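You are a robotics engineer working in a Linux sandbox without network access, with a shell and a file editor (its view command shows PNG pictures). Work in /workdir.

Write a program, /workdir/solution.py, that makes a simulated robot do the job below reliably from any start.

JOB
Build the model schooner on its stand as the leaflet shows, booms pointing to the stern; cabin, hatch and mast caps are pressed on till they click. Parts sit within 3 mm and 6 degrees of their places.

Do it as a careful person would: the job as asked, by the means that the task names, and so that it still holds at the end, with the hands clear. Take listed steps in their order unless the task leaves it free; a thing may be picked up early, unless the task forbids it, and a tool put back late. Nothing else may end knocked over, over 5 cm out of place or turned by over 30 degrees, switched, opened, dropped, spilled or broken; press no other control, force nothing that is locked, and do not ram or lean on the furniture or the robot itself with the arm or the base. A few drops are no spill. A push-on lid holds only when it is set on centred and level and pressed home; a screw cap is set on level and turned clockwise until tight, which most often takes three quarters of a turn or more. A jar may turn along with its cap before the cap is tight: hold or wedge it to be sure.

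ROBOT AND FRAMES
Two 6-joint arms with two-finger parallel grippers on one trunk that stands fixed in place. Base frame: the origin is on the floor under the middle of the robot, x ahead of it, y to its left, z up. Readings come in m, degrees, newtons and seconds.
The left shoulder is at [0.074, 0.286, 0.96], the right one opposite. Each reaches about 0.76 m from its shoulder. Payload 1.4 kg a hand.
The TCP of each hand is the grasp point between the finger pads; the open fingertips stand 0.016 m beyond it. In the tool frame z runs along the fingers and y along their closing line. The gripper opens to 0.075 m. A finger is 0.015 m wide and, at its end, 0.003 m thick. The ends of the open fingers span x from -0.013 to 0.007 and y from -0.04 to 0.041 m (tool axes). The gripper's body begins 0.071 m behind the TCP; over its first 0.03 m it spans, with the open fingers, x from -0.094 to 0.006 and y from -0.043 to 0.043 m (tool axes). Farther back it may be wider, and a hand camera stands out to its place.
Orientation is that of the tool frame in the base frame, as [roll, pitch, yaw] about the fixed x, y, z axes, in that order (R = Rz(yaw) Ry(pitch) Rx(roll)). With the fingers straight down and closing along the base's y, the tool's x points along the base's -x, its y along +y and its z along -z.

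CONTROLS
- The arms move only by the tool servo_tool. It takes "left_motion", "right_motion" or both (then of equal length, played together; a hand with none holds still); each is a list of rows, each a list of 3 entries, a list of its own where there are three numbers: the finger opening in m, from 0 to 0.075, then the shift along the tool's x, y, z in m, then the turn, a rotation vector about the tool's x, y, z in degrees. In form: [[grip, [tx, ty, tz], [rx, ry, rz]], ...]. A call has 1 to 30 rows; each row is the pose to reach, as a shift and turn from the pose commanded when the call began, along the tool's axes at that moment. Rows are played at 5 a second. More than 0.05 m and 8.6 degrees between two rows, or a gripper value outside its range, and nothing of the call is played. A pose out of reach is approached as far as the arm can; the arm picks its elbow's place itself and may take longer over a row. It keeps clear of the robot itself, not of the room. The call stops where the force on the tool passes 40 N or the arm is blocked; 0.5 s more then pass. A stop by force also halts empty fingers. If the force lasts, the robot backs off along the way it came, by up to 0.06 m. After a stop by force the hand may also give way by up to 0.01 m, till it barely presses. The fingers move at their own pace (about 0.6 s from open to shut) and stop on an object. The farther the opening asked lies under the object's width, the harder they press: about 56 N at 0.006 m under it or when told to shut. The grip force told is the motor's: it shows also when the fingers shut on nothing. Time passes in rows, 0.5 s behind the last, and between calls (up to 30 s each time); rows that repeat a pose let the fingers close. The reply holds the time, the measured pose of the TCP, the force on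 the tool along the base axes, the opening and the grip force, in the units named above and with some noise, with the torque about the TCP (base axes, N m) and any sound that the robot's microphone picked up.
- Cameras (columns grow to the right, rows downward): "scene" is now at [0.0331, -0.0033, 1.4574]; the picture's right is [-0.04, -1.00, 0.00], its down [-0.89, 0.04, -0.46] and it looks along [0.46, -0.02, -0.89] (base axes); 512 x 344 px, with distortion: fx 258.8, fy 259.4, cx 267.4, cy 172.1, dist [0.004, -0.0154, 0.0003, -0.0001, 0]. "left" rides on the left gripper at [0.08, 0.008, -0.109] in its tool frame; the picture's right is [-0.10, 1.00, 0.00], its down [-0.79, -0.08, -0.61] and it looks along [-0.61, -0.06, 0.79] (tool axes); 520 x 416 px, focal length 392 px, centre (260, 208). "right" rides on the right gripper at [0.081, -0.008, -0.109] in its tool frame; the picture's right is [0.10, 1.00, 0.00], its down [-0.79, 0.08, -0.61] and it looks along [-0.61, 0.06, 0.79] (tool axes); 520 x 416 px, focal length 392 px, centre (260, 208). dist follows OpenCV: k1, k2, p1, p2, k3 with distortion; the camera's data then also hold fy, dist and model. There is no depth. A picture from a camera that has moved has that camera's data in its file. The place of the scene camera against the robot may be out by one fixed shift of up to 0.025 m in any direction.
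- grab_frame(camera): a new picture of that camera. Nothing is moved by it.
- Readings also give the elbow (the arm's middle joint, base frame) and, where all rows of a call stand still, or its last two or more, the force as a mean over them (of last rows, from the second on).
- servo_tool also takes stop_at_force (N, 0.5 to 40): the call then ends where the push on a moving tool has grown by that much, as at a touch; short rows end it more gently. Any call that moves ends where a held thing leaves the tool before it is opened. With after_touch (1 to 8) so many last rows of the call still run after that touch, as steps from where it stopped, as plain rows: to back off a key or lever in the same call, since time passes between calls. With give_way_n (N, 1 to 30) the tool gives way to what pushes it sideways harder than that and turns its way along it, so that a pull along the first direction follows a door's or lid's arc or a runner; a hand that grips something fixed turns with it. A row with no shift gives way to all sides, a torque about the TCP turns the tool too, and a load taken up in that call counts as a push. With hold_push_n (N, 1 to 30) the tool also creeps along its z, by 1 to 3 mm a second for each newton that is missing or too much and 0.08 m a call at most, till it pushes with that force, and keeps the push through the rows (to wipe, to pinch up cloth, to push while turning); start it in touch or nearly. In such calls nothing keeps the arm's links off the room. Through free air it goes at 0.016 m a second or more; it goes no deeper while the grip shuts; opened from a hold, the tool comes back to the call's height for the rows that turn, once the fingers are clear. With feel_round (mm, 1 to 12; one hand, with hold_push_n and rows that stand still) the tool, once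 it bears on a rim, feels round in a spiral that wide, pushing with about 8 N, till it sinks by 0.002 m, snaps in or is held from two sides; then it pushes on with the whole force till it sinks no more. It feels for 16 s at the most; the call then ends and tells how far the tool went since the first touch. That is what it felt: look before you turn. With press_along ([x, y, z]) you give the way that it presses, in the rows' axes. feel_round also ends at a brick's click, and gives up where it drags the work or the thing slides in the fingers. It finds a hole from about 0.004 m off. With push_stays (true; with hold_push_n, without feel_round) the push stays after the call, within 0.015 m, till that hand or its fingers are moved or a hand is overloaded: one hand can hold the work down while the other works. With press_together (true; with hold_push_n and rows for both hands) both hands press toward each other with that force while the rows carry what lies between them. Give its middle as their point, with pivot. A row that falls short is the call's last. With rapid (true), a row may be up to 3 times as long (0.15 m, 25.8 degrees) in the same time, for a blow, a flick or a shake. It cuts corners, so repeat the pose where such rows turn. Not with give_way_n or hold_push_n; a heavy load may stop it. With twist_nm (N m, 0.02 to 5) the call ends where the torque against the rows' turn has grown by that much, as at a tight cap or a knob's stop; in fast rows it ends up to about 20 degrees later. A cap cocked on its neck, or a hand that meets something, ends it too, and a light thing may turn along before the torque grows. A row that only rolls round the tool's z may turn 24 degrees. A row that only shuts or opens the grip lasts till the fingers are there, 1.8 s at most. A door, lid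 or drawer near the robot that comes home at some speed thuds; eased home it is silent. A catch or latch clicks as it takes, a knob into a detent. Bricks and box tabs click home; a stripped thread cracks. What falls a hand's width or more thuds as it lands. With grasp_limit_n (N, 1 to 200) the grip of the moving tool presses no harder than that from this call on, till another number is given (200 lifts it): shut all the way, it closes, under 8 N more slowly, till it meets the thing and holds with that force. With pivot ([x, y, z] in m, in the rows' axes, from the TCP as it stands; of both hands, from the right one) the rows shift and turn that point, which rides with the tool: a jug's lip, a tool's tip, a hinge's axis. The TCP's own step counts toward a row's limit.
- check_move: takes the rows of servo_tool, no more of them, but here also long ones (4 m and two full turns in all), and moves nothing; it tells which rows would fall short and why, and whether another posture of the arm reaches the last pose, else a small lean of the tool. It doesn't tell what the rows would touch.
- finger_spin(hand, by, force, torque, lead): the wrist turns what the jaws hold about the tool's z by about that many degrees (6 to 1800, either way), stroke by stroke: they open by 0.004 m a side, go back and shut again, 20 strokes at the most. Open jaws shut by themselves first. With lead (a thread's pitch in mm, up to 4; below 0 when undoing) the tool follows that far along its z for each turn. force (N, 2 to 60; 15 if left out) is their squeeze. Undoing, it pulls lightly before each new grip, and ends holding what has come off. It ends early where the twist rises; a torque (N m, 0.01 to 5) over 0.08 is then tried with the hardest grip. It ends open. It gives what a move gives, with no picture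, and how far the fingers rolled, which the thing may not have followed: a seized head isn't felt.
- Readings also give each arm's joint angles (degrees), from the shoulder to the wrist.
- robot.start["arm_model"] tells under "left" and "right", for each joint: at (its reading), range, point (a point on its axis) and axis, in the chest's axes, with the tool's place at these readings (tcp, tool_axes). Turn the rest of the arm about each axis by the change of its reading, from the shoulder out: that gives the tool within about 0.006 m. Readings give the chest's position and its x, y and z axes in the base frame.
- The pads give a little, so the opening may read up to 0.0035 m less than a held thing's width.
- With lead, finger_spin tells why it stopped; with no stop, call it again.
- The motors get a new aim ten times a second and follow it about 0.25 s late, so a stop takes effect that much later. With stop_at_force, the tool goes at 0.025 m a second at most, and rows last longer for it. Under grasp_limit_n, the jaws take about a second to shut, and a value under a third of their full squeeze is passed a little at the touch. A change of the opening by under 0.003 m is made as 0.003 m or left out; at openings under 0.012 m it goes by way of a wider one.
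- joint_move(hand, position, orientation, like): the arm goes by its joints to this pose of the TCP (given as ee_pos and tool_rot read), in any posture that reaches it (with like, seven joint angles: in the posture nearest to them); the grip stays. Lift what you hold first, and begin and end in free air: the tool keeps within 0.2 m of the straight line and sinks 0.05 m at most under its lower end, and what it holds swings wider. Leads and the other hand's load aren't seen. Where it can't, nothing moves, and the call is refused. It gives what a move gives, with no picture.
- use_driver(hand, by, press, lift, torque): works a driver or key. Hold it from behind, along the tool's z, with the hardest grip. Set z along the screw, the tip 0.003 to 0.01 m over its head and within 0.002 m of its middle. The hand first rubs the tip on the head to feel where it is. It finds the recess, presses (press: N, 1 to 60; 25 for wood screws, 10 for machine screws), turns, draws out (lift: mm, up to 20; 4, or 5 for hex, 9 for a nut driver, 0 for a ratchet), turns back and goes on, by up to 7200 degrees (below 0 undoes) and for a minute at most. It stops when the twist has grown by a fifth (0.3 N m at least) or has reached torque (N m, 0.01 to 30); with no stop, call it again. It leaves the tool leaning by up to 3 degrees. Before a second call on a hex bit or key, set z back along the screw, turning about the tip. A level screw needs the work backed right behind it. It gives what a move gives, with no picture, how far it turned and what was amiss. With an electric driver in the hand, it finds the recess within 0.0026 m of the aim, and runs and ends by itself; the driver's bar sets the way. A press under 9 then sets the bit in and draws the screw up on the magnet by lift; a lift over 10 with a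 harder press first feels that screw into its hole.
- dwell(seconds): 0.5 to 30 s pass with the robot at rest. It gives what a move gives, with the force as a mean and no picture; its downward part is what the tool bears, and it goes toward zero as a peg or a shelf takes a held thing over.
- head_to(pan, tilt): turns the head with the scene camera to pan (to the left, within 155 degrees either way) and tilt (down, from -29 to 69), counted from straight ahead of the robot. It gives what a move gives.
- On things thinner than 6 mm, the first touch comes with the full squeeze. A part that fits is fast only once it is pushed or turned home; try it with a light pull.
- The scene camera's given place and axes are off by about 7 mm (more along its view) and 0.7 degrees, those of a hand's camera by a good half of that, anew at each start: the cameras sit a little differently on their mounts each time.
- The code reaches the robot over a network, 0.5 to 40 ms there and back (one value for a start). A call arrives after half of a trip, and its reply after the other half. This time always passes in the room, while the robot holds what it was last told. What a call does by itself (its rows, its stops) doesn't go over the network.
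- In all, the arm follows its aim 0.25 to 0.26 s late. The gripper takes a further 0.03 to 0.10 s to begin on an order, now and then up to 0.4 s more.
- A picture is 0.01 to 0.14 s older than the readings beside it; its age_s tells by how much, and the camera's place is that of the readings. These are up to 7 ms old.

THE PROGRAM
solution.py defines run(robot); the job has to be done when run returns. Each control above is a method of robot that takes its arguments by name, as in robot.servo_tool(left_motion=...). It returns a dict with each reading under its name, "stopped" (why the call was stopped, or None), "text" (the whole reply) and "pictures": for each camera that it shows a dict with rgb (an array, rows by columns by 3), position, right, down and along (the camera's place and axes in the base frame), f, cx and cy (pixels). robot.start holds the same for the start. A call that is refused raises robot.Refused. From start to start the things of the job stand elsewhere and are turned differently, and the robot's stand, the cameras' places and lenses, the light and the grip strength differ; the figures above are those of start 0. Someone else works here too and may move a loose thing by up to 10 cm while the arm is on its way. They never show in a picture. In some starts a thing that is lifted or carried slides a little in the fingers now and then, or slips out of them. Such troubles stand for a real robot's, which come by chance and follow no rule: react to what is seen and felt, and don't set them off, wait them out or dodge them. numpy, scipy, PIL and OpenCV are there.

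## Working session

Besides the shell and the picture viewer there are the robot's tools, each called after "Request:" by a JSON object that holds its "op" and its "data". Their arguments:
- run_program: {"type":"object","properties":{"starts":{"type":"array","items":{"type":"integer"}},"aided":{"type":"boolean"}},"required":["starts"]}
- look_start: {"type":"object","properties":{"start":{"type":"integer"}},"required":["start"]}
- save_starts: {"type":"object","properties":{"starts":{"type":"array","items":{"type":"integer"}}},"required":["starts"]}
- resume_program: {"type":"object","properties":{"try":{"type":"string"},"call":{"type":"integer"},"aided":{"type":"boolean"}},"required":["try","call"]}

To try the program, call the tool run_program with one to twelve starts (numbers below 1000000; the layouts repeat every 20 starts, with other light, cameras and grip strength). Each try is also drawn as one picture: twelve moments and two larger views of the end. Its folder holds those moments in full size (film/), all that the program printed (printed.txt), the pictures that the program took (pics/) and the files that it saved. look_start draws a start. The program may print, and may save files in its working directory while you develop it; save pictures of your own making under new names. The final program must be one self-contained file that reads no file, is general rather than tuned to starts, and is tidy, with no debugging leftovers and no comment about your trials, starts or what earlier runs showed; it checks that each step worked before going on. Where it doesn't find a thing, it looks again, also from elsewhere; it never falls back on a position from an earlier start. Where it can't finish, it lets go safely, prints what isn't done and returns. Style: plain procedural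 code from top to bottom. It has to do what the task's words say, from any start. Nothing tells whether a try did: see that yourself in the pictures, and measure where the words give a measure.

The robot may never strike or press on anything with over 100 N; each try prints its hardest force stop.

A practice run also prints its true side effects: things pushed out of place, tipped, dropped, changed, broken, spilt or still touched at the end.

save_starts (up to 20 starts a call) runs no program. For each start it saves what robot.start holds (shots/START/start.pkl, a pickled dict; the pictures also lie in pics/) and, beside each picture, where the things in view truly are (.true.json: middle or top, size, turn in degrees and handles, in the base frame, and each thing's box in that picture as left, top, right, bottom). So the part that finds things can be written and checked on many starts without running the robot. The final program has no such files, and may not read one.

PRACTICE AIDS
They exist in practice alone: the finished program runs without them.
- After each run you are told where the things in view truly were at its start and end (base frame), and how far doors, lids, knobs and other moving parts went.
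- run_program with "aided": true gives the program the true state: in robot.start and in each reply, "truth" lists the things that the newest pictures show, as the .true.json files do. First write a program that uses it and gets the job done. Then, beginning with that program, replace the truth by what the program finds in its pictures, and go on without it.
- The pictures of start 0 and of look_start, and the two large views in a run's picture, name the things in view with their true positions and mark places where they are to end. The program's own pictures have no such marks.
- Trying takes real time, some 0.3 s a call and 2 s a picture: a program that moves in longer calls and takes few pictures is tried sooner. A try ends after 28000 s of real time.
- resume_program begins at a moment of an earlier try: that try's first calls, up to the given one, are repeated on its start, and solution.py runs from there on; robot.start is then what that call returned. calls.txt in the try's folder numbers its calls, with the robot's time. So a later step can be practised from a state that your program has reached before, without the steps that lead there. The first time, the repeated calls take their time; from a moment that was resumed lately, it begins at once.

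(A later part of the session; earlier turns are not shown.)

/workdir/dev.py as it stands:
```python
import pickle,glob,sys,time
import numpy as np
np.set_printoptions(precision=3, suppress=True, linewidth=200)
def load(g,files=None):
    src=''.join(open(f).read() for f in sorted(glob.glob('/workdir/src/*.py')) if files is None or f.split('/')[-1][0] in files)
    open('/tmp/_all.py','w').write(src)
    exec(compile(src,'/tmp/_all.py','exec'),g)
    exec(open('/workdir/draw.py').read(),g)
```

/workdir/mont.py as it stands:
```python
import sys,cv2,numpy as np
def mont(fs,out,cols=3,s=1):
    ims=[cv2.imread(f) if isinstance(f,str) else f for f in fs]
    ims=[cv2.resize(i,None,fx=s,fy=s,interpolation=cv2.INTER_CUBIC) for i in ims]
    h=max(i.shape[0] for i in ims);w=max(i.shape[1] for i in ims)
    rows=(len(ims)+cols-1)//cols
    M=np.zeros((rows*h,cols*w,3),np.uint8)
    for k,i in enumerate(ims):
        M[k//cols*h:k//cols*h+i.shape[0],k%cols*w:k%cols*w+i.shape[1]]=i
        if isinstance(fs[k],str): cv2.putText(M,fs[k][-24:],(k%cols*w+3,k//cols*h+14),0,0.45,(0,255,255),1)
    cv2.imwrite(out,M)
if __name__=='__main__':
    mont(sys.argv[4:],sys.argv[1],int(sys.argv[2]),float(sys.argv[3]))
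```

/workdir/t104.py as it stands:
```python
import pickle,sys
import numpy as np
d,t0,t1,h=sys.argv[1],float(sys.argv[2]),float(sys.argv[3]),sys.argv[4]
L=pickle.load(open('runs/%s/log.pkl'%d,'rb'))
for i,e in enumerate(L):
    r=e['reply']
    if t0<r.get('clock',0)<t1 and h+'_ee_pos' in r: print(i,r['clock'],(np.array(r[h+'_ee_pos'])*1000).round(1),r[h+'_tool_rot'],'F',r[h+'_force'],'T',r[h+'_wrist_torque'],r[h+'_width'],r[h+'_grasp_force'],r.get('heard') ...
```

```bash
cd /workdir && cat > lint.py <<'E'
import ast,re,collections,builtins,glob
s=''.join(l for f in sorted(glob.glob('src/*.py')) for l in open(f) if not l.rstrip().endswith('#D')); t=ast.parse(s)
names=collections.Counter(n.id for n in ast.walk(t) if isinstance(n,ast.Name) and isinstance(n.ctx,ast.Load))
tops=[]
for n in t.body:
    if isinstance(n,(ast.FunctionDef,ast.ClassDef)): tops.append(n.name)
    elif isinstance(n,ast.Assign): tops+=[x.id for tg in n.targets for x in ast.walk(tg) if isinstance(x,ast.Name) and isinstance(x.ctx,ast.Store)]
    elif isinstance(n,(ast.Import,ast.ImportFrom)): tops+=[(a.asname or a.name) for a in n.names]
print('unused top',[n for n in tops if not names[n]]); print('dups',[n for n,c in collections.Counter(tops).items() if c>1])
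for f in [n for n in t.body if isinstance(n,ast.FunctionDef)]:
    st={x.id for x in ast.walk(f) if isinstance(x,ast.Name) and isinstance(x.ctx,ast.Store)}|{a.arg for x in ast.walk(f) if isinstance(x,ast.arguments) for a in x.args+x.kwonlyargs+[y for y in (x.vararg,x.kwarg) if y]}|{x.name for x in ast.walk(f) if isinstance(x,(ast.FunctionDef,ast.ExceptHandler)) and x is not f and x.name}
    ld={x.id for x in ast.walk(f) if isinstance(x,ast.Name) and isinstance(x.ctx,ast.Load)}
    if st-ld-{'_'}: print('unused local',f.name,st-ld-{'_'})
    und=ld-st-set(tops)-set(dir(builtins))
    if und: print('UNDEFINED',f.name,und)
    called={x.func.id for x in ast.walk(f) if isinstance(x,ast.Call) and isinstance(x.func,ast.Name)}
    inner={x.name for x in ast.walk(f) if isinstance(x,ast.FunctionDef)}
    if (st-inner)&called&set(tops): print('SHADOWED',f.name,(st-inner)&called&set(tops))
print('longest',max(map(len,s.split('\n'))))
E
python lint.py; tail -3 solution.py
```

```text
unused top []
dups []
unused local plan_route {'cost'}
longest 140
    print('END clock', lg.clock, 'pics', lg.pics, 'calls', len(lg.log), 'real', round(_time.time() - lg.t0), 'cpu', round(_time.process_time()), 'fitted', len(world.fitted))
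    print('.' * 2000)
LIMIT = 4800
```

Request:
{"op": "run_program", "data": {"starts": [260,263,265,266,268,269,270,272,273,274,278]}}

```text
start 260: the program ran to its end; ended at 2395 s after 1228 calls; force stops 0; side effects: none; picture: runs/024_start260/film.png
truly, at the start (base frame, m): model stand middle [0.482, -0.066, 0.794], turned -91.0 degrees; black keel middle [0.247, -0.13, 0.746], turned -78.0 degrees; red hull plank middle [0.345, 0.01, 0.746], turned -89.0 degrees; white hull plank middle [0.637, 0.304, 0.746], turned -163.0 degrees; yellow hull plank middle [0.419, 0.242, 0.746], turned -84.0 degrees; blue hull plank middle [0.307, 0.347, 0.746], turned -88.0 degrees; model deck middle [0.214, 0.223, 0.745], turned -86.0 degrees; model helm middle [0.562, -0.001, 0.747], turned -89.0 degrees; model cask middle [0.434, -0.204, 0.753], turned 142.0 degrees; model cask middle [0.28, -0.099, 0.753], turned -119.0 degrees; model bowsprit middle [0.332, -0.491, 0.745], turned 22.0 degrees; jib sail middle [0.555, -0.411, 0.815], turned -84.0 degrees; model mast middle [0.54, -0.276, 0.817], turned -84.0 degrees; model mast middle [0.546, -0.331, 0.817], turned -84.0 degrees; large gaff sail middle [0.456, -0.308, 0.817], turned -85.0 degrees; small gaff sail middle [0.49, -0.414, 0.813], turned -84.0 degrees
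truly, at the end (base frame, m): model stand middle [0.447, -0.032, 0.794], turned -82.0 degrees; black keel middle [0.446, -0.027, 0.774], turned -82.0 degrees; red hull plank middle [0.446, -0.031, 0.786], turned -82.0 degrees; white hull plank middle [0.447, -0.033, 0.798], turned -81.0 degrees; yellow hull plank middle [0.447, -0.035, 0.81], turned -81.0 degrees; blue hull plank middle [0.447, -0.037, 0.822], turned -82.0 degrees; model deck middle [0.447, -0.037, 0.833], turned -82.0 degrees; model helm middle [0.431, 0.078, 0.844], turned -82.0 degrees; model cask middle [0.445, -0.104, 0.842], turned 142.0 degrees; model cask middle [0.469, -0.1, 0.842], turned -54.0 degrees; model bowsprit middle [0.468, -0.169, 0.838], turned -78.0 degrees; jib sail middle [0.462, -0.138, 0.889], turned -84.0 degrees; model mast middle [0.441, 0.003, 0.892], turned -65.0 degrees; model mast middle [0.452, -0.072, 0.892], turned -97.0 degrees; large gaff sail middle [0.434, 0.047, 0.916], turned -81.0 degrees; small gaff sail middle [0.447, -0.044, 0.913], turned -81.0 degrees
0.5 -0.3 -0.3]
2358   width 12.6 of 13.7 moved [ 0.4  0.3 -1.9]
2362   down 0 [ 0.5  0.2 -0.7]
2369   #397 check large  0.53/0.76/84 s1 mast 0.80/0.94/21 s1 n9
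2377   #398 check large  0.65/0.89/180 s2 mast 0.82/1.03/22 s1 n10
2377   seat large gaff [-0.1  0.   0.2 -0.1 -0.1  0.5]
2377 FITTED large gaff
2381   #399 ship deck 0.77/1.07/147 s1 n20 bad keel
2391   #400 ship deck 0.71/1.01/128 s3 n20 bad white 
The schooner is built.
END clock 2395.1 pics 400 calls 1229 real 6069 cpu 452 fitted 19
................................................................................................................................................................................................................................................................................................................................................................................................................................................................................................................................................................................................................................................................................................................................................................................................................................................................................................................................................................................................................................................................................................................................................................................................................................................................................................................................................................................................................................................................................................................................................................................................................................................................................................................................................................................................................................................................................................................................................................................................................................................................................

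start 263: the program ran to its end; ended at 3601 s after 1533 calls; force stops 0; side effects: none; picture: runs/024_start263/film.png
truly, at the start (base frame, m): model stand middle [0.536, 0.023, 0.794], turned 14.0 degrees; black keel middle [0.266, 0.216, 0.746], turned -77.0 degrees; red hull plank middle [0.369, 0.127, 0.746], turned -87.0 degrees; white hull plank middle [0.6, 0.337, 0.746], turned -80.0 degrees; yellow hull plank middle [0.448, 0.473, 0.746], turned -97.0 degrees; blue hull plank middle [0.323, 0.431, 0.746], turned -77.0 degrees; model deck middle [0.208, 0.456, 0.745], turned -84.0 degrees; model helm middle [0.426, -0.074, 0.747], turned 69.0 degrees; model cask middle [0.428, 0.136, 0.753], turned -75.0 degrees; model cask middle [0.662, -0.238, 0.753], turned -117.0 degrees; model bowsprit middle [0.329, 0.082, 0.745], turned 71.0 degrees; jib sail middle [0.567, -0.24, 0.815], turned -83.0 degrees; model mast middle [0.551, -0.105, 0.817], turned -83.0 degrees; model mast middle [0.557, -0.16, 0.817], turned -83.0 degrees; large gaff sail middle [0.519, -0.142, 0.817], turned -76.0 degrees; small gaff sail middle [0.502, -0.244, 0.813], turned -83.0 degrees
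truly, at the end (base frame, m): model stand middle [0.456, 0.143, 0.794], turned -84.0 degrees; black keel middle [0.456, 0.148, 0.774], turned -84.0 degrees; red hull plank middle [0.456, 0.144, 0.786], turned -84.0 degrees; white hull plank middle [0.456, 0.141, 0.798], turned -84.0 degrees; yellow hull plank middle [0.457, 0.139, 0.81], turned -84.0 degrees; blue hull plank middle [0.457, 0.137, 0.822], turned -84.0 degrees; model deck middle [0.457, 0.137, 0.833], turned -84.0 degrees; model helm middle [0.444, 0.253, 0.844], turned -84.0 degrees; model cask middle [0.476, 0.073, 0.842], turned -97.0 degrees; model cask middle [0.452, 0.07, 0.842], turned -129.0 degrees; model bowsprit middle [0.471, 0.004, 0.838], turned -82.0 degrees; jib sail middle [0.567, -0.24, 0.815], turned -83.0 degrees; model mast middle [0.452, 0.172, 0.891], turned 21.0 degrees; model mast middle [0.461, 0.097, 0.891], turned -19.0 degrees; small gaff sail middle [0.502, -0.244, 0.813], turned -83.0 degrees; model cabin middle [0.449, 0.209, 0.848], turned -84.0 degrees
 gaff [697.4  79.4 740.4] #525 #526 large gaff 0.21/0.47/9 large gaff 0.40/0.71/9
3588   inspect large gaff [698.1  73.2 739.8] #527 #528 large gaff 0.29/0.51/6 large gaff 0.18/0.45/3
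3595   inspect large gaff [862.2  96.1 748. ] #529 #530 large gaff 0.65/0.75/10 large gaff 0.54/0.65/8
3595 THINGS missing [] off ('stand',) ('jib',) ('small ',) ('cap',) ('cap',) ('large ',)
Not done: large gaff, small gaff, jib, main cap, fore cap
END clock 3601.3 pics 530 calls 1534 real 6615 cpu 798 fitted 14
................................................................................................................................................................................................................................................................................................................................................................................................................................................................................................................................................................................................................................................................................................................................................................................................................................................................................................................................................................................................................................................................................................................................................................................................................................................................................................................................................................................................................................................................................................................................................................................................................................................................................................................................................................................................................................................................................................................................................................................................................................................................................

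start 265: the program ran to its end; ended at 2050 s after 1122 calls; force stops 0; side effects: none; picture: runs/024_start265/film.png
truly, at the start (base frame, m): model stand middle [0.558, -0.005, 0.794], turned 131.0 degrees; black keel middle [0.302, 0.045, 0.746], turned 84.0 degrees; red hull plank middle [0.386, 0.027, 0.746], turned -96.0 degrees; white hull plank middle [0.649, 0.315, 0.746], turned -72.0 degrees; yellow hull plank middle [0.517, 0.28, 0.746], turned -90.0 degrees; blue hull plank middle [0.431, 0.284, 0.746], turned -93.0 degrees; model deck middle [0.341, 0.313, 0.745], turned -90.0 degrees; model helm middle [0.596, -0.176, 0.747], turned 23.0 degrees; model cask middle [0.558, -0.163, 0.753], turned 170.0 degrees; model cask middle [0.664, -0.299, 0.753], turned -86.0 degrees; model bowsprit middle [0.418, -0.192, 0.746], turned 137.0 degrees; jib sail middle [0.547, -0.435, 0.815], turned -93.0 degrees; model mast middle [0.554, -0.3, 0.817], turned -93.0 degrees; small gaff sail middle [0.483, -0.429, 0.813], turned -93.0 degrees; model cabin middle [0.31, -0.408, 0.773], turned -48.0 degrees; cargo hatch middle [0.369, -0.438, 0.77], turned 159.0 degrees
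truly, at the end (base frame, m): model stand middle [0.485, 0.013, 0.794], turned -97.0 degrees; black keel middle [0.485, 0.018, 0.774], turned -97.0 degrees; red hull plank middle [0.485, 0.014, 0.786], turned -97.0 degrees; white hull plank middle [0.485, 0.011, 0.798], turned -97.0 degrees; yellow hull plank middle [0.485, 0.009, 0.81], turned -97.0 degrees; blue hull plank middle [0.484, 0.007, 0.822], turned -97.0 degrees; model deck middle [0.484, 0.007, 0.833], turned -97.0 degrees; model helm middle [0.498, 0.123, 0.844], turned -95.0 degrees; model cask middle [0.489, -0.06, 0.842], turned -162.0 degrees; model cask middle [0.465, -0.057, 0.842], turned -42.0 degrees; model bowsprit middle [0.469, -0.126, 0.838], turned -96.0 degrees; jib sail middle [0.472, -0.094, 0.889], turned -97.0 degrees; model mast middle [0.49, 0.047, 0.892], turned -54.0 degrees; model mast middle [0.48, -0.029, 0.892], turned -35.0 degrees; large gaff sail middle [0.495, 0.091, 0.916], turned -96.0 degrees; small gaff sail middle [0.485, -0.002, 0.913], turned -99.0 degrees
1 0.88 [ 0.9  3.4 -0.  -0.  -0.  -0.3]
2020   #379 check large  0.86/1.05/34 s3 mast unseen n8
2031   #380 check large  0.55/0.81/197 s4 mast 0.91/1.15/21 s4 n14
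2031   seat large gaff [ 0.2  0.1  0.2 -0.3 -0.2 -0.2]
2031 FITTED large gaff
2037   slipped mast None 0.65 0.93 [-0.   0.2  0.  -2.4 -0.2 -0.1]
2037   #381 ship deck 0.78/1.05/141 s1 n18 bad blue p white 
2042   #382 ship deck 0.65/0.95/109 s2 n18
The schooner is built.
END clock 2049.6 pics 382 calls 1123 real 5446 cpu 361 fitted 19
................................................................................................................................................................................................................................................................................................................................................................................................................................................................................................................................................................................................................................................................................................................................................................................................................................................................................................................................................................................................................................................................................................................................................................................................................................................................................................................................................................................................................................................................................................................................................................................................................................................................................................................................................................................................................................................................................................................................................................................................................................................................................

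start 266: the program ran to its end; ended at 2300 s after 1223 calls; force stops 0; side effects: none; picture: runs/024_start266/film.png
truly, at the start (base frame, m): model stand middle [0.575, -0.094, 0.794], turned 49.0 degrees; black keel middle [0.355, -0.18, 0.746], turned 2.0 degrees; red hull plank middle [0.415, 0.054, 0.746], turned -112.0 degrees; white hull plank middle [0.673, 0.235, 0.746], turned 81.0 degrees; yellow hull plank middle [0.537, 0.334, 0.746], turned -87.0 degrees; blue hull plank middle [0.442, 0.361, 0.746], turned -98.0 degrees; model deck middle [0.348, 0.387, 0.745], turned -92.0 degrees; model helm middle [0.429, 0.033, 0.759], turned 120.0 degrees; model cask middle [0.585, -0.411, 0.753], turned 22.0 degrees; model cask middle [0.444, -0.097, 0.753], turned 55.0 degrees; model bowsprit middle [0.359, -0.463, 0.746], turned 132.0 degrees; jib sail middle [0.527, -0.392, 0.815], turned -96.0 degrees; model mast middle [0.541, -0.257, 0.817], turned -96.0 degrees; model mast middle [0.535, -0.312, 0.817], turned -96.0 degrees; large gaff sail middle [0.474, -0.278, 0.817], turned -96.0 degrees; small gaff sail middle [0.463, -0.382, 0.813], turned -96.0 degrees
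truly, at the end (base frame, m): model stand middle [0.528, 0.032, 0.794], turned -86.0 degrees; black keel middle [0.527, 0.037, 0.774], turned -87.0 degrees; red hull plank middle [0.528, 0.033, 0.786], turned -87.0 degrees; white hull plank middle [0.528, 0.03, 0.798], turned -87.0 degrees; yellow hull plank middle [0.528, 0.029, 0.81], turned -86.0 degrees; blue hull plank middle [0.528, 0.026, 0.822], turned -87.0 degrees; model deck middle [0.528, 0.026, 0.833], turned -87.0 degrees; model helm middle [0.521, 0.142, 0.844], turned -87.0 degrees; model cask middle [0.519, -0.04, 0.842], turned -46.0 degrees; model cask middle [0.543, -0.039, 0.842], turned -4.0 degrees; model bowsprit middle [0.532, -0.108, 0.838], turned -93.0 degrees; jib sail middle [0.533, -0.076, 0.889], turned -89.0 degrees; model mast middle [0.527, 0.067, 0.892], turned 18.0 degrees; model mast middle [0.532, -0.01, 0.892], turned -40.0 degrees; large gaff sail middle [0.526, 0.11, 0.916], turned -87.0 degrees; small gaff sail middle [0.529, 0.018, 0.913], turned -83.0 degrees
5 0.85 [-0.1 -0.1  0.2  1.  -1.4  0.1]
2276   #405 check cap 0.57/0.80/44 s5 mast 0.72/0.90/19 s3 n9
2276   slipped small gaff None 0.86 0.95 [ 0.   0.   0.  -0.3 -0.3  1.2]
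2276   #406 check cap 0.61/0.90/44 s6 mast 0.66/0.83/12 s0 n8 bad mast
2276   seat cap [ 0.2  0.2  0.4 -0.3  0.2 -0. ]
2276 FITTED fore cap
2285   #407 ship deck 0.80/1.11/131 s2 n20 bad white 
2295   #408 ship deck 0.72/1.04/123 s3 n20
The schooner is built.
END clock 2300.4 pics 408 calls 1224 real 5459 cpu 359 fitted 19
................................................................................................................................................................................................................................................................................................................................................................................................................................................................................................................................................................................................................................................................................................................................................................................................................................................................................................................................................................................................................................................................................................................................................................................................................................................................................................................................................................................................................................................................................................................................................................................................................................................................................................................................................................................................................................................................................................................................................................................................................................................................................

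start 268: the program ran to its end; ended at 2709 s after 1450 calls; force stops 0; side effects: none; picture: runs/024_start268/film.png
truly, at the start (base frame, m): model stand middle [0.518, 0.027, 0.794], turned -107.0 degrees; black keel middle [0.231, 0.131, 0.746], turned 99.0 degrees; red hull plank middle [0.341, 0.044, 0.746], turned 67.0 degrees; white hull plank middle [0.566, 0.298, 0.746], turned -86.0 degrees; yellow hull plank middle [0.462, 0.346, 0.746], turned 91.0 degrees; blue hull plank middle [0.327, 0.444, 0.746], turned -88.0 degrees; model deck middle [0.239, 0.498, 0.745], turned -87.0 degrees; model helm middle [0.313, -0.027, 0.759], turned 26.0 degrees; model cask middle [0.447, -0.343, 0.753], turned -130.0 degrees; model cask middle [0.536, -0.196, 0.753], turned 47.0 degrees; model bowsprit middle [0.358, -0.002, 0.753], turned -177.0 degrees; jib sail middle [0.501, -0.263, 0.815], turned -89.0 degrees; model mast middle [0.5, -0.128, 0.817], turned -89.0 degrees; model mast middle [0.501, -0.183, 0.817], turned -89.0 degrees; large gaff sail middle [0.435, -0.156, 0.817], turned -89.0 degrees; small gaff sail middle [0.437, -0.261, 0.813], turned -89.0 degrees
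truly, at the end (base frame, m): model stand middle [0.522, 0.075, 0.794], turned -71.0 degrees; black keel middle [0.52, 0.08, 0.774], turned -71.0 degrees; red hull plank middle [0.522, 0.076, 0.786], turned -70.0 degrees; white hull plank middle [0.522, 0.073, 0.798], turned -70.0 degrees; yellow hull plank middle [0.523, 0.071, 0.81], turned -70.0 degrees; blue hull plank middle [0.524, 0.07, 0.822], turned -70.0 degrees; model deck middle [0.524, 0.07, 0.833], turned -71.0 degrees; model helm middle [0.485, 0.18, 0.844], turned -71.0 degrees; model cask middle [0.534, 0.004, 0.842], turned -43.0 degrees; model cask middle [0.557, 0.012, 0.842], turned 71.0 degrees; model bowsprit middle [0.569, -0.057, 0.838], turned -69.0 degrees; jib sail middle [0.558, -0.026, 0.889], turned -70.0 degrees; model mast middle [0.509, 0.107, 0.892], turned -55.0 degrees; model mast middle [0.536, 0.035, 0.892], turned -133.0 degrees; large gaff sail middle [0.493, 0.148, 0.916], turned -70.0 degrees; small gaff sail middle [0.527, 0.062, 0.913], turned -71.0 degrees
 check cap 0.50/0.73/50 s6 mast 0.66/0.63/12 s0 n7
2686   #483 check cap 0.78/1.03/45 s2 mast 0.87/0.96/10 s1 n5
2686   seat cap [ 0.3 -0.1  1.   1.9 -0.1 -2.5]
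2686 FITTED fore cap
2693   slipped mast None 0.83 0.95 [-0.  -0.1  0.1  1.7 -0.   0.1]
2693   #484 ship deck 0.81/1.13/107 s2 n18 bad white 
2703   slipped mast None 0.89 1.0 [ 0.   0.1 -0.  -0.4  0.1 -0. ]
2703   #485 ship deck 0.70/0.91/80 s2 n17
The schooner is built.
END clock 2709.1 pics 485 calls 1451 real 6468 cpu 449 fitted 19
................................................................................................................................................................................................................................................................................................................................................................................................................................................................................................................................................................................................................................................................................................................................................................................................................................................................................................................................................................................................................................................................................................................................................................................................................................................................................................................................................................................................................................................................................................................................................................................................................................................................................................................................................................................................................................................................................................................................................................................................................................................................................

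start 269: the program ran to its end; ended at 3211 s after 1624 calls; force stops 0; side effects: none; picture: runs/024_start269/film.png
truly, at the start (base frame, m): model stand middle [0.503, -0.097, 0.794], turned -59.0 degrees; black keel middle [0.291, -0.062, 0.746], turned -98.0 degrees; red hull plank middle [0.427, 0.1, 0.746], turned 10.0 degrees; white hull plank middle [0.596, 0.435, 0.746], turned 114.0 degrees; yellow hull plank middle [0.45, 0.304, 0.746], turned -84.0 degrees; blue hull plank middle [0.356, 0.334, 0.746], turned -88.0 degrees; model deck middle [0.256, 0.325, 0.745], turned -90.0 degrees; model cask middle [0.661, -0.217, 0.753], turned -59.0 degrees; model cask middle [0.476, -0.449, 0.753], turned -164.0 degrees; model bowsprit middle [0.365, -0.115, 0.746], turned 103.0 degrees; jib sail middle [0.588, -0.383, 0.815], turned -84.0 degrees; model mast middle [0.574, -0.248, 0.817], turned -84.0 degrees; model mast middle [0.579, -0.303, 0.817], turned -84.0 degrees; large gaff sail middle [0.48, -0.299, 0.817], turned -86.0 degrees; small gaff sail middle [0.523, -0.386, 0.813], turned -84.0 degrees; model cabin middle [0.273, -0.237, 0.759], turned 170.0 degrees
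truly, at the end (base frame, m): model stand middle [0.452, -0.005, 0.794], turned -87.0 degrees; black keel middle [0.451, 0.0, 0.774], turned -87.0 degrees; white hull plank middle [0.452, -0.007, 0.798], turned -86.0 degrees; yellow hull plank middle [0.452, -0.008, 0.81], turned -86.0 degrees; blue hull plank middle [0.452, -0.01, 0.822], turned -86.0 degrees; model deck middle [0.452, -0.01, 0.833], turned -86.0 degrees; model helm middle [0.444, 0.106, 0.844], turned -86.0 degrees; model cask middle [0.469, -0.075, 0.842], turned -125.0 degrees; model cask middle [0.445, -0.077, 0.842], turned 62.0 degrees; model bowsprit middle [0.463, -0.144, 0.838], turned -82.0 degrees; jib sail middle [0.459, -0.112, 0.889], turned -86.0 degrees; model mast middle [0.456, -0.046, 0.892], turned -41.0 degrees; model mast middle [0.449, 0.03, 0.892], turned -157.0 degrees; large gaff sail middle [0.446, 0.073, 0.916], turned -87.0 degrees; small gaff sail middle [0.456, -0.017, 0.913], turned -89.0 degrees; model cabin middle [0.448, 0.061, 0.848], turned -85.0 degrees
ipped large gaff None 0.92 0.99 [ -0.    0.    0.    0.1  -0.1 -21.7]
3189   #530 ship deck 0.73/1.04/98 s2 n16 bad white 
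3193   slipped large gaff None 0.48 0.73 [ 0.   0.   0.5  0.2  0.2 21.4]
3193   #531 check large  0.46/0.73/216 s2 mast 0.67/0.89/20 s0 n11 bad yellow white 
3202   #532 check large  0.34/0.61/171 s4 mast 0.44/0.53/28 s2 n12 bad cap
3202   seat large gaff [-0.1  0.   0.7 -0.4  0.2 -0.1]
The schooner is built.
END clock 3211.0 pics 532 calls 1625 real 7065 cpu 541 fitted 19
................................................................................................................................................................................................................................................................................................................................................................................................................................................................................................................................................................................................................................................................................................................................................................................................................................................................................................................................................................................................................................................................................................................................................................................................................................................................................................................................................................................................................................................................................................................................................................................................................................................................................................................................................................................................................................................................................................................................................................................................................................................................................

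start 270: the program ran to its end; ended at 2249 s after 1172 calls; force stops 0; side effects: none; picture: runs/024_start270/film.png
truly, at the start (base frame, m): model stand middle [0.562, -0.021, 0.794], turned -134.0 degrees; black keel middle [0.331, -0.076, 0.746], turned -175.0 degrees; red hull plank middle [0.544, -0.182, 0.746], turned 179.0 degrees; white hull plank middle [0.62, 0.297, 0.746], turned 100.0 degrees; yellow hull plank middle [0.505, 0.268, 0.746], turned -96.0 degrees; blue hull plank middle [0.408, 0.297, 0.746], turned -98.0 degrees; model deck middle [0.303, 0.279, 0.745], turned -100.0 degrees; model helm middle [0.412, -0.087, 0.747], turned -146.0 degrees; model cask middle [0.345, -0.281, 0.753], turned -174.0 degrees; model bowsprit middle [0.546, -0.218, 0.745], turned -4.0 degrees; jib sail middle [0.514, -0.468, 0.815], turned -94.0 degrees; model mast middle [0.523, -0.333, 0.817], turned -94.0 degrees; large gaff sail middle [0.48, -0.349, 0.817], turned -93.0 degrees; small gaff sail middle [0.449, -0.461, 0.813], turned -94.0 degrees; model cabin middle [0.275, -0.355, 0.773], turned 101.0 degrees; cargo hatch middle [0.358, -0.471, 0.77], turned 126.0 degrees
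truly, at the end (base frame, m): model stand middle [0.5, -0.025, 0.794], turned -75.0 degrees; black keel middle [0.498, -0.02, 0.774], turned -75.0 degrees; red hull plank middle [0.5, -0.024, 0.786], turned -75.0 degrees; white hull plank middle [0.5, -0.026, 0.798], turned -75.0 degrees; yellow hull plank middle [0.501, -0.028, 0.81], turned -74.0 degrees; blue hull plank middle [0.501, -0.03, 0.822], turned -75.0 degrees; model deck middle [0.501, -0.03, 0.833], turned -75.0 degrees; model helm middle [0.471, 0.082, 0.844], turned -75.0 degrees; model cask middle [0.531, -0.091, 0.842], turned 103.0 degrees; model cask middle [0.507, -0.097, 0.842], turned 110.0 degrees; model bowsprit middle [0.537, -0.159, 0.838], turned -73.0 degrees; jib sail middle [0.528, -0.128, 0.889], turned -76.0 degrees; model mast middle [0.49, 0.009, 0.892], turned 0.0 degrees; model mast middle [0.511, -0.066, 0.892], turned -30.0 degrees; large gaff sail middle [0.477, 0.051, 0.916], turned -73.0 degrees; small gaff sail middle [0.504, -0.038, 0.913], turned -76.0 degrees
ess 19 [-4.9 -2.7 -6.6] [1.4, 0.7, 17.9]
2225   slipped cap None 0.56 0.79 [ 0.   0.2  1.3 -0.7  0.3  0.8]
2225   #395 check cap 0.55/0.79/37 s8 mast BAD 0.32/0.50/8 s0 n7 bad jib mast
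2225   #396 check cap 0.71/0.97/44 s6 mast unseen n9
2225   seat cap [ 0.4 -0.   0.8 -0.   0.3  0.8]
2225 FITTED fore cap
2236   #397 ship deck 0.74/0.97/131 s3 n20 bad yellow red pl
2242   #398 ship deck 0.83/1.07/122 s1 n20
The schooner is built.
END clock 2249.3 pics 398 calls 1173 real 5733 cpu 393 fitted 19
................................................................................................................................................................................................................................................................................................................................................................................................................................................................................................................................................................................................................................................................................................................................................................................................................................................................................................................................................................................................................................................................................................................................................................................................................................................................................................................................................................................................................................................................................................................................................................................................................................................................................................................................................................................................................................................................................................................................................................................................................................................................................

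start 272: the program ran to its end; ended at 2228 s after 1180 calls; force stops 0; side effects: none; picture: runs/024_start272/film.png
truly, at the start (base frame, m): model stand middle [0.574, 0.119, 0.794], turned -47.0 degrees; black keel middle [0.291, 0.109, 0.746], turned -87.0 degrees; red hull plank middle [0.369, -0.006, 0.746], turned -87.0 degrees; yellow hull plank middle [0.499, 0.414, 0.746], turned 88.0 degrees; blue hull plank middle [0.413, 0.316, 0.746], turned -89.0 degrees; model deck middle [0.321, 0.426, 0.745], turned 87.0 degrees; model helm middle [0.49, -0.131, 0.747], turned -42.0 degrees; model cask middle [0.484, -0.489, 0.753], turned 70.0 degrees; model cask middle [0.377, -0.087, 0.765], turned 30.0 degrees; model bowsprit middle [0.461, -0.048, 0.746], turned 139.0 degrees; jib sail middle [0.579, -0.393, 0.815], turned -89.0 degrees; model mast middle [0.578, -0.257, 0.817], turned -89.0 degrees; model mast middle [0.579, -0.312, 0.817], turned -89.0 degrees; large gaff sail middle [0.537, -0.286, 0.817], turned -100.0 degrees; small gaff sail middle [0.515, -0.39, 0.813], turned -89.0 degrees; model cabin middle [0.33, -0.208, 0.757], turned -7.0 degrees
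truly, at the end (base frame, m): model stand middle [0.471, 0.098, 0.794], turned -98.0 degrees; black keel middle [0.471, 0.104, 0.774], turned -97.0 degrees; red hull plank middle [0.471, 0.1, 0.786], turned -97.0 degrees; white hull plank middle [0.471, 0.097, 0.798], turned -97.0 degrees; yellow hull plank middle [0.471, 0.094, 0.81], turned -97.0 degrees; blue hull plank middle [0.47, 0.093, 0.822], turned -97.0 degrees; model deck middle [0.47, 0.093, 0.833], turned -97.0 degrees; model helm middle [0.485, 0.208, 0.844], turned -96.0 degrees; model cask middle [0.451, 0.029, 0.842], turned 37.0 degrees; model cask middle [0.475, 0.026, 0.842], turned 156.0 degrees; model bowsprit middle [0.455, -0.04, 0.838], turned -94.0 degrees; jib sail middle [0.458, -0.008, 0.889], turned -98.0 degrees; model mast middle [0.477, 0.132, 0.892], turned 38.0 degrees; model mast middle [0.467, 0.057, 0.892], turned -21.0 degrees; large gaff sail middle [0.483, 0.176, 0.916], turned -98.0 degrees; small gaff sail middle [0.471, 0.085, 0.913], turned -98.0 degrees
92 [-0.1  0.  -0.  -0.4 -1.1 -0. ]
2210   slipped large gaff None 0.83 0.9 [ -0.   -0.   -0.    0.3   0.1 -10.5]
2210   slipped small gaff None 0.81 0.87 [-0.  -0.  -0.  -0.2 -0.1 -0.9]
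2210   #388 check cap 0.45/0.76/44 s14 mast unseen n9
2210   seat cap [ 0.  -0.   0.2 -0.2  0.2 -0. ]
2210 FITTED fore cap
2215   #389 ship deck 0.80/1.05/135 s1 n21
2220   #390 ship deck 0.78/1.02/127 s3 n20 bad white  keel
The schooner is built.
END clock 2227.8 pics 390 calls 1181 real 5422 cpu 381 fitted 19
................................................................................................................................................................................................................................................................................................................................................................................................................................................................................................................................................................................................................................................................................................................................................................................................................................................................................................................................................................................................................................................................................................................................................................................................................................................................................................................................................................................................................................................................................................................................................................................................................................................................................................................................................................................................................................................................................................................................................................................................................................................................................

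start 273: the program ran to its end; ended at 2715 s after 1417 calls; force stops 0; side effects: none; picture: runs/024_start273/film.png
truly, at the start (base frame, m): model stand middle [0.502, -0.138, 0.794], turned -86.0 degrees; black keel middle [0.343, -0.077, 0.746], turned -72.0 degrees; red hull plank middle [0.543, 0.06, 0.746], turned -168.0 degrees; yellow hull plank middle [0.53, 0.279, 0.746], turned 95.0 degrees; blue hull plank middle [0.426, 0.322, 0.746], turned -91.0 degrees; model deck middle [0.325, 0.293, 0.745], turned -90.0 degrees; model helm middle [0.743, -0.242, 0.747], turned 170.0 degrees; model cask middle [0.425, -0.061, 0.753], turned -153.0 degrees; model cask middle [0.367, -0.09, 0.753], turned -83.0 degrees; model bowsprit middle [0.645, -0.135, 0.746], turned 67.0 degrees; jib sail middle [0.641, -0.412, 0.815], turned -85.0 degrees; model mast middle [0.63, -0.277, 0.817], turned -85.0 degrees; model mast middle [0.634, -0.332, 0.817], turned -85.0 degrees; large gaff sail middle [0.519, -0.33, 0.817], turned -98.0 degrees; small gaff sail middle [0.576, -0.414, 0.813], turned -85.0 degrees; model cabin middle [0.402, -0.284, 0.773], turned 129.0 degrees
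truly, at the end (base frame, m): model stand middle [0.474, -0.02, 0.794], turned -100.0 degrees; black keel middle [0.475, -0.014, 0.774], turned -99.0 degrees; red hull plank middle [0.474, -0.018, 0.786], turned -99.0 degrees; white hull plank middle [0.474, -0.021, 0.798], turned -99.0 degrees; yellow hull plank middle [0.473, -0.023, 0.81], turned -99.0 degrees; blue hull plank middle [0.473, -0.025, 0.822], turned -99.0 degrees; model deck middle [0.473, -0.025, 0.833], turned -99.0 degrees; model helm middle [0.491, 0.09, 0.844], turned -97.0 degrees; model cask middle [0.475, -0.092, 0.842], turned -9.0 degrees; model cask middle [0.451, -0.088, 0.842], turned -172.0 degrees; model bowsprit middle [0.452, -0.157, 0.838], turned -98.0 degrees; jib sail middle [0.457, -0.125, 0.889], turned -99.0 degrees; model mast middle [0.48, 0.014, 0.892], turned -79.0 degrees; model mast middle [0.468, -0.061, 0.892], turned -114.0 degrees; large gaff sail middle [0.487, 0.057, 0.916], turned -99.0 degrees; small gaff sail middle [0.473, -0.032, 0.913], turned -100.0 degrees
.   1. ]
2676   down 1 [ 0.5 -0.3 -0.5]
2683   #448 check large  unseen mast unseen n6
2687   #449 check large  0.54/0.78/205 s3 mast 0.69/0.69/28 s0 n8
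2697   #450 check large  0.62/0.92/213 s2 mast 0.82/1.11/33 s1 n10 bad yellow
2697   seat large gaff [ 0.2  0.1  0.2 -0.2  0.4  0.2]
2697 FITTED large gaff
2701   #451 ship deck 0.84/1.16/131 s1 n21
2711   #452 ship deck 0.74/1.03/130 s2 n20 bad red pl keel
The schooner is built.
END clock 2715.3 pics 452 calls 1418 real 6152 cpu 458 fitted 19
................................................................................................................................................................................................................................................................................................................................................................................................................................................................................................................................................................................................................................................................................................................................................................................................................................................................................................................................................................................................................................................................................................................................................................................................................................................................................................................................................................................................................................................................................................................................................................................................................................................................................................................................................................................................................................................................................................................................................................................................................................................................................

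start 274: the program ran to its end; ended at 1872 s after 985 calls; force stops 0; side effects: none; picture: runs/024_start274/film.png
truly, at the start (base frame, m): model stand middle [0.54, 0.117, 0.794], turned 25.0 degrees; black keel middle [0.238, -0.056, 0.746], turned 79.0 degrees; red hull plank middle [0.335, -0.006, 0.746], turned -93.0 degrees; white hull plank middle [0.614, 0.344, 0.746], turned -68.0 degrees; yellow hull plank middle [0.443, 0.397, 0.746], turned -92.0 degrees; blue hull plank middle [0.35, 0.322, 0.746], turned -93.0 degrees; model deck middle [0.265, 0.327, 0.745], turned -96.0 degrees; model helm middle [0.307, -0.161, 0.747], turned 28.0 degrees; model cask middle [0.272, -0.422, 0.747], turned 148.0 degrees; model cask middle [0.615, -0.125, 0.753], turned -165.0 degrees; model bowsprit middle [0.566, -0.083, 0.746], turned 96.0 degrees; jib sail middle [0.491, -0.362, 0.815], turned -93.0 degrees; model mast middle [0.498, -0.226, 0.817], turned -93.0 degrees; large gaff sail middle [0.45, -0.25, 0.817], turned -72.0 degrees; small gaff sail middle [0.427, -0.355, 0.813], turned -93.0 degrees; model cabin middle [0.32, -0.274, 0.773], turned -128.0 degrees
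truly, at the end (base frame, m): model stand middle [0.42, 0.024, 0.794], turned -94.0 degrees; black keel middle [0.42, 0.029, 0.774], turned -94.0 degrees; red hull plank middle [0.42, 0.025, 0.786], turned -94.0 degrees; white hull plank middle [0.42, 0.022, 0.798], turned -94.0 degrees; yellow hull plank middle [0.42, 0.021, 0.81], turned -93.0 degrees; blue hull plank middle [0.42, 0.019, 0.822], turned -94.0 degrees; model deck middle [0.42, 0.019, 0.833], turned -93.0 degrees; model helm middle [0.427, 0.135, 0.844], turned -92.0 degrees; model cask middle [0.404, -0.046, 0.842], turned -2.0 degrees; model cask middle [0.428, -0.048, 0.842], turned 168.0 degrees; model bowsprit middle [0.413, -0.115, 0.838], turned -91.0 degrees; jib sail middle [0.414, -0.083, 0.889], turned -93.0 degrees; model mast middle [0.422, 0.058, 0.892], turned -77.0 degrees; model mast middle [0.419, -0.018, 0.892], turned -31.0 degrees; large gaff sail middle [0.425, 0.102, 0.916], turned -93.0 degrees; small gaff sail middle [0.422, 0.01, 0.913], turned -96.0 degrees
s [-0.5  0.2 -0.4]
1834   width 12.5 of 13.7 moved [ 0.7 -0.1 -1.5]
1838   down 0 [ 0.3  0.7 -0.5]
1845   #330 check large  0.55/0.81/103 s1 mast 0.90/1.07/16 s0 n12
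1855   #331 check large  0.52/0.82/199 s5 mast 0.87/1.03/12 s1 n6
1855   seat large gaff [ 0.   0.   0.2 -0.2  0.   0.6]
1855 FITTED large gaff
1858   #332 ship deck 0.77/1.05/154 s2 n20
1867   #333 ship deck 0.71/0.98/106 s2 n20 bad keel red pl
The schooner is built.
END clock 1871.5 pics 333 calls 986 real 4859 cpu 328 fitted 19
................................................................................................................................................................................................................................................................................................................................................................................................................................................................................................................................................................................................................................................................................................................................................................................................................................................................................................................................................................................................................................................................................................................................................................................................................................................................................................................................................................................................................................................................................................................................................................................................................................................................................................................................................................................................................................................................................................................................................................................................................................................................................

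start 278: the program ran to its end; ended at 2336 s after 1249 calls; force stops 0; side effects: none; picture: runs/024_start278/film.png
truly, at the start (base frame, m): model stand middle [0.54, 0.002, 0.794], turned 80.0 degrees; black keel middle [0.38, -0.153, 0.746], turned -174.0 degrees; red hull plank middle [0.443, 0.014, 0.746], turned -91.0 degrees; white hull plank middle [0.699, 0.239, 0.746], turned -125.0 degrees; yellow hull plank middle [0.538, 0.262, 0.746], turned -96.0 degrees; blue hull plank middle [0.438, 0.311, 0.746], turned -99.0 degrees; model deck middle [0.314, 0.258, 0.745], turned -93.0 degrees; model helm middle [0.548, -0.265, 0.747], turned 13.0 degrees; model cask middle [0.321, -0.201, 0.753], turned -13.0 degrees; model bowsprit middle [0.326, -0.496, 0.749], turned -164.0 degrees; jib sail middle [0.539, -0.448, 0.815], turned -94.0 degrees; model mast middle [0.55, -0.313, 0.817], turned -94.0 degrees; model mast middle [0.545, -0.368, 0.817], turned -94.0 degrees; large gaff sail middle [0.467, -0.332, 0.817], turned -129.0 degrees; small gaff sail middle [0.475, -0.44, 0.813], turned -94.0 degrees; model cabin middle [0.336, -0.153, 0.761], turned 34.0 degrees
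truly, at the end (base frame, m): model stand middle [0.436, 0.008, 0.794], turned -95.0 degrees; black keel middle [0.436, 0.013, 0.774], turned -95.0 degrees; red hull plank middle [0.436, 0.01, 0.786], turned -95.0 degrees; white hull plank middle [0.436, 0.006, 0.798], turned -94.0 degrees; yellow hull plank middle [0.436, 0.005, 0.81], turned -94.0 degrees; blue hull plank middle [0.436, 0.003, 0.822], turned -95.0 degrees; model deck middle [0.435, 0.003, 0.833], turned -95.0 degrees; model helm middle [0.446, 0.119, 0.844], turned -96.0 degrees; model cask middle [0.442, -0.064, 0.842], turned -79.0 degrees; model cask middle [0.418, -0.062, 0.842], turned -103.0 degrees; model bowsprit middle [0.425, -0.131, 0.838], turned -91.0 degrees; jib sail middle [0.427, -0.099, 0.889], turned -96.0 degrees; model mast middle [0.439, 0.042, 0.892], turned -59.0 degrees; model mast middle [0.432, -0.035, 0.891], turned -92.0 degrees; large gaff sail middle [0.443, 0.085, 0.917], turned -95.0 degrees; small gaff sail middle [0.435, -0.007, 0.914], turned -95.0 degrees
d snap
2303   press 23 [-6.7 -6.3 -7.3] [-0.7, 0.2, 19.8]
2312   slipped large gaff None 0.73 0.82 [ 0.   0.   0.  -0.1 -0.3  1.2]
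2312   #390 check cap 0.48/0.69/44 s1 mast 0.87/0.89/12 s0 n8
2312   #391 check cap 0.73/1.02/44 s1 mast unseen n10
2312   seat cap [ 0.   0.1  0.1 -0.1 -0.   0. ]
2312 FITTED fore cap
2321   #392 ship deck 0.85/1.12/126 s1 n21
2330   #393 ship deck 0.82/1.10/105 s1 n20 bad keel
The schooner is built.
END clock 2335.6 pics 393 calls 1250 real 5509 cpu 394 fitted 19
................................................................................................................................................................................................................................................................................................................................................................................................................................................................................................................................................................................................................................................................................................................................................................................................................................................................................................................................................................................................................................................................................................................................................................................................................................................................................................................................................................................................................................................................................................................................................................................................................................................................................................................................................................................................................................................................................................................................................................................................................................................................................
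```

```bash
cd /workdir; for r in runs/024_*; do echo $r $(grep "seat bowsprit" $r/printed.txt | sed 's/.*\[//' | tr '\n' ' '); done; grep -n "bowsp" runs/024_start266/printed.txt | tail -25 | cut -c1-170; awk '/FITTED foremast/{f=1} f' runs/024_start263/printed.txt | head -70 | cut -c1-170
```

```text
runs/024_start260 0.1 -0.1 0.1 -0.5 -0.5 -0.6]
runs/024_start263 0.1 0.4 0. -0.2 -2.1 0.8]
runs/024_start265 0.5 -0.1 -0.2 -0.6 0.4 -0.8]
runs/024_start266 0.2 0.2 0.2 -0.8 -0. 0.6]
runs/024_start268 0.2 0.2 0.2 -0.3 -0.1 0.4]
runs/024_start269 -0.5 -0. 0.3 -0.4 -0.4 1.1]
runs/024_start270 -0.1 -0.2 0. -0. -0.4 -0.2]
runs/024_start272 0.1 0.1 0.1 -0.4 -0.1 0.4]
runs/024_start273 0.1 0.1 0.8 -0.5 -0.5 -0.4]
runs/024_start274 0.6 -0. 0.9 -0.2 -0.1 -1. ]
runs/024_start278 0. 0.1 0.5 -0.3 -2.2 2.4]
42: 212   inspect bowsprit [ 373.5 -477.7  749. ] #32 #33 bowsprit 0.79/1.11/88 bowsprit 0.33/0.61/24
67: 426 THINGS missing ['cabin'] off ('stand',) ('red pl',) ('blue p',) ('yellow',) ('deck',) ('keel',) ('white ',) ('mast',) ('mast',) ('jib',) ('small ',) ('large ',) (
282: 934   #156 hover blue p 0.82/1.11/64 s1 n13 bad bowspr
283: 937   #157 hover blue p 0.80/1.04/67 s1 n11 bad cap bowspr
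512:1473 bowsprit right legs 1  value 7.9 width 10.1 tilt 43 to [532.  -82.5 837.4]
513:1490   #263 hover bowspr 0.82/1.14/75 s2 n3
514:1492   #264 hover bowspr 0.78/1.11/73 s2 n3
518:1502   #265 lifted bowspr 0.70/1.03/54 s1 n4
519:1513   #266 over bowspr 0.64/0.97/54 s1 deck 0.47/0.74/45 s16 n8 bad blue p
520:1522   #267 left bowspr 0.66/0.95/116 s0 deck 0.74/1.02/115 s1 n13 bad white 
522:1526   #268 left bowspr 0.50/0.79/110 s3 deck 0.69/1.02/79 s4 n11
526:1531   #269 left bowspr 0.50/0.80/110 s1 deck 0.68/0.98/80 s5 n11
527:1531   #270 right bowspr 0.71/1.04/55 s1 deck 0.48/0.76/46 s4 n7 bad blue p
531:1538   #271 left bowspr 0.49/0.79/111 s2 deck 0.72/1.04/88 s4 n11
532:1538   #272 right bowspr 0.66/1.00/55 s1 deck 0.47/0.73/40 s5 n8 bad blue p
535:1542   #273 left bowspr 0.59/0.89/80 s1 deck 0.72/1.03/85 s4 n11
536:1542   #274 right bowspr 0.77/1.10/54 s0 deck 0.49/0.73/37 s2 n9 bad blue p
539:1551   #275 check bowspr 0.61/0.91/93 s3 deck 0.71/1.02/83 s4 n11
540:1551   #276 check bowspr 0.68/1.01/76 s5 deck 0.63/0.86/70 s5 n10 bad blue p
541:1551   seat bowsprit [ 0.2  0.2  0.2 -0.8 -0.   0.6]
542:1551 FITTED bowsprit
771:2067   #366 check small  0.39/0.71/165 s1 mast 0.80/1.11/64 s6 n10 bad bowspr blue p
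1732 FITTED foremast
1732 large gaff right legs 1  value 5.6 width 13.7 tilt 53 to [452.7 168.9 865.7]
1744   #306 hover large  0.66/0.94/68 s1 n18 bad hatch
1747   #307 hover large  0.66/0.94/66 s2 n18 bad hatch
1751   grip miss [-0.1  0.  -0.9]
1752   width 12.8 of 13.7 moved [ 0.6 -0.2  0.6]
1754   #308 lifted large  0.76/1.06/67 s2 n17
1760   #309 over large  0.68/0.96/125 s5 mast unseen n1
1770   #310 left large  0.56/0.85/77 s2 mast 0.59/0.91/75 s1 n6
1770   seen [-0.6  0.9  8.3]
1776   #311 left large  0.52/0.83/170 s1 mast 0.58/0.91/139 s2 n11
1776   seen [-2.   0.8  8. ]
1779   run in 1.2 4.9
1782   run in 1.3 5.6
1782   slipped mast None 0.9 1.0 [ 0.2  0.4  0.  -4.2  2.6  0. ]
1782   #312 left large  0.54/0.84/173 s1 mast 0.68/1.00/141 s6 n11
1782   #313 right large  0.64/0.92/125 s4 mast BAD 0.48/0.70/10 s10 n2 bad mast
1782   seen [ -5.5 -11.3   4.3]
1785   run in 1.8 5.3
1787   run in 0.7 7.2
1787   #314 left large  0.54/0.85/173 s0 mast 0.67/0.99/140 s3 n11
1787   #315 right large  0.68/0.96/125 s2 mast unseen n1
1787   seen [-2.  -1.4  7. ]
1790   run in 0.7 4.9
1793   run in 1.7 6.1
1793   #316 left large  0.53/0.83/175 s1 mast 0.68/1.01/141 s2 n11
1793   #317 right large  0.70/0.97/125 s1 mast unseen n1
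1793   seen [-2.6 -1.4  5.8]
1796   peck 0 0 [ 1.7  0.3 -8.5]
1796   #318 left large  0.49/0.80/182 s0 mast 0.78/1.11/124 s3 n11
1796   #319 right large  0.70/0.97/125 s1 mast unseen n1
1796   seen [ 1.5 -0.4 -9.1]
1802   down 0 [ 4.9 -2.8 58.4]
1804   down 0 [ 4.6 -1.8 27.5]
1807   down 0 [5.3 0.9 1.4]
1808   down 0 [4.3 2.9 0.9]
1809   down 1 [ 6.3  3.8 -0.8]
1818   slipped mast None 0.97 1.06 [ 0.1  0.1  0.  -0.6  1.2 -0. ]
1818   #320 check large  BAD 0.18/0.36/184 s10 mast 0.65/0.95/73 s13 n11
1818   #321 check large  BAD 0.13/0.14/159 s3 mast 0.53/0.82/31 s1 n6
1829   slipped mast None 0.84 0.98 [ 0.1  0.  -0.  -0.   1.3  0. ]
1829   #322 check large  BAD 0.11/0.12/174 s1 mast 0.52/0.84/35 s2 n13
1829   seat large gaff [ 0.   0.   0.  -0.   0.  -0.9]
Trouble: the large gaff doesn't sit as it should
1829 TROUBLE 
1840   #323 confirm large  BAD 0.05/0.12/212 s2 n7 bad blue p
1844   #324 confirm large  BAD 0.12/0.30/177 s6 n12
1848   #325 survey n14 bad keel
1855   #326 survey n6 bad yellow
1859   #327 survey n15 bad yellow keel
1877   inspect large gaff [516.5 151.2 740. ] #328 #329 large gaff 0.07/0.15/-38 large gaff 0.02/0.10/-42
1887   #330 survey n6
1891   #331 survey n0
1894   #332 survey n10 bad blue p keel
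1900   #333 survey n0
1902   #334 survey n0
1911   #335 survey n12
1917   #336 survey n13
1923   #337 survey n4
1926   #338 survey n6
1934   #339 survey n3
1937   #340 survey n2
1939   #341 survey n4
1942   #342 survey n2
1947   #343 survey n4
1963   inspect large gaff [ 506.3 -275.7  763.1] #344 #345 large gaff 0.20/0.31/-9 large gaff 0.29/0.28/-19
1974   inspect large gaff [ 272.8 -489.   746.8] #346 #347 large gaff 0.14/0.32/-15 large gaff 0.15/0.33/-16
1993   inspect large gaff [ 272.2 -484.9  746.9] #348 #349 large gaff 0.24/0.35/-11 large gaff 0.23/0.33/-16
1993 THINGS missing ['large gaff'] off ('stand',) ('jib',) ('small ',) ('cap',) ('cap',)
1996   #350 check large  BAD 0.06/0.14/231 s2 mast 0.72/1.01/38 s0 n7
```

```bash
cd /workdir && python shv.py 1 4 024_start263 316 318 319 320 321 322 323 324; python t104.py 024_start263 1792 1820 right; grep -n "heard" runs/024_start263/printed.txt | tail -4
```

```text
957 1792.7 [ 468.1  146.7 1032.9] [163.2, 49.3, -141.8] F [3.7, 4.5, 1.8] T [-0.03, 0.03, -0.03] 0.0125 56.4 None
960 1796.1 [ 466.   146.3 1018.2] [163.5, 49.2, -141.3] F [3.3, 3.3, 1.3] T [-0.02, 0.08, 0.05] 0.0125 56.4 None
963 1799.5 [ 450.6  154.9 1017.5] [172.0, 51.5, -134.9] F [5.2, 4.4, 1.0] T [-0.03, 0.04, 0.02] 0.0125 55.9 None
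964 1801.6 [447.2 152.6 985.7] [172.2, 49.7, -134.2] F [2.6, 2.4, 0.9] T [-0.02, 0.03, -0.01] 0.0125 56.1 None
965 1803.8 [447.6 152.9 953.5] [172.1, 50.2, -134.5] F [0.8, -0.3, 1.0] T [-0.03, -0.01, -0.02] 0.0125 56.2 None
966 1807.1 [449.6 152.8 927.2] [172.8, 50.7, -134.3] F [-0.3, -0.2, 2.4] T [-0.02, 0.02, -0.01] 0.0125 55.7 None
967 1808.3 [450.9 153.7 926.5] [173.0, 51.3, -134.3] F [1.7, -0.5, 3.1] T [-0.11, 0.05, -0.03] 0.0125 55.9 None
968 1809.4 [451.8 152.2 924.7] [173.6, 51.2, -133.8] F [1.2, -1.4, 6.2] T [-0.07, 0.02, 0.05] 0.0125 55.9 None
969 1811.5 [452.8 156.2 927.5] [176.0, 49.7, -132.1] F [-2.1, -3.9, 0.6] T [0.05, 0.09, -0.03] 0.0125 55.7 None
970 1812.5 [453.8 155.7 927.8] [176.2, 49.8, -132.2] F [0.8, 0.0, 0.8] T [-0.02, 0.05, -0.01] 0.0125 55.8 None
971 1813.4 [454.  155.3 927.3] [176.4, 49.7, -132.2] F [0.9, 0.0, 0.7] T [0.0, 0.0, 0.01] 0.0128 23.6 None
972 1814.3 [454.1 155.2 927.3] [176.6, 49.7, -131.8] F [0.0, 0.5, -0.5] T [0.03, 0.01, 0.03] 0.0134 8.5 None
973 1815.5 [461.3 149.4 928.2] [177.9, 49.7, -132.3] F [1.0, -2.4, 2.3] T [0.07, 0.05, 0.03] 0.0371 0.0 None
974 1817.7 [435.3 131.9 947.8] [176.8, 49.5, -131.6] F [-1.8, -2.5, -1.4] T [0.0, -0.02, -0.03] 0.0374 0.1 None
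325: 965   heard snap
357:1040   heard snapTraceback (most recent call last):
  File "/workdir/shv.py", line 24, in <module>
    n,*h=a.rstrip('b').split(':');ims.append(draw(S[int(n)],scale,int(h[0]) if h else None,a.endswith('b')))
                                             ~~~~^^^^^^^^^^^^^^^^^^^^^^^^^^^^^^^^^^^^^^^^^^^^^^^^^^^^^^^^^^
  File "/workdir/shv.py", line 14, in draw
    im=overlay(v,[],scale,crop,flip=False);x0,y0=(int(crop[0]),int(crop[1])) if crop else (0,0)
  File "<string>", line 2, in overlay
AttributeError: 'Record' object has no attribute 'rgb'
```

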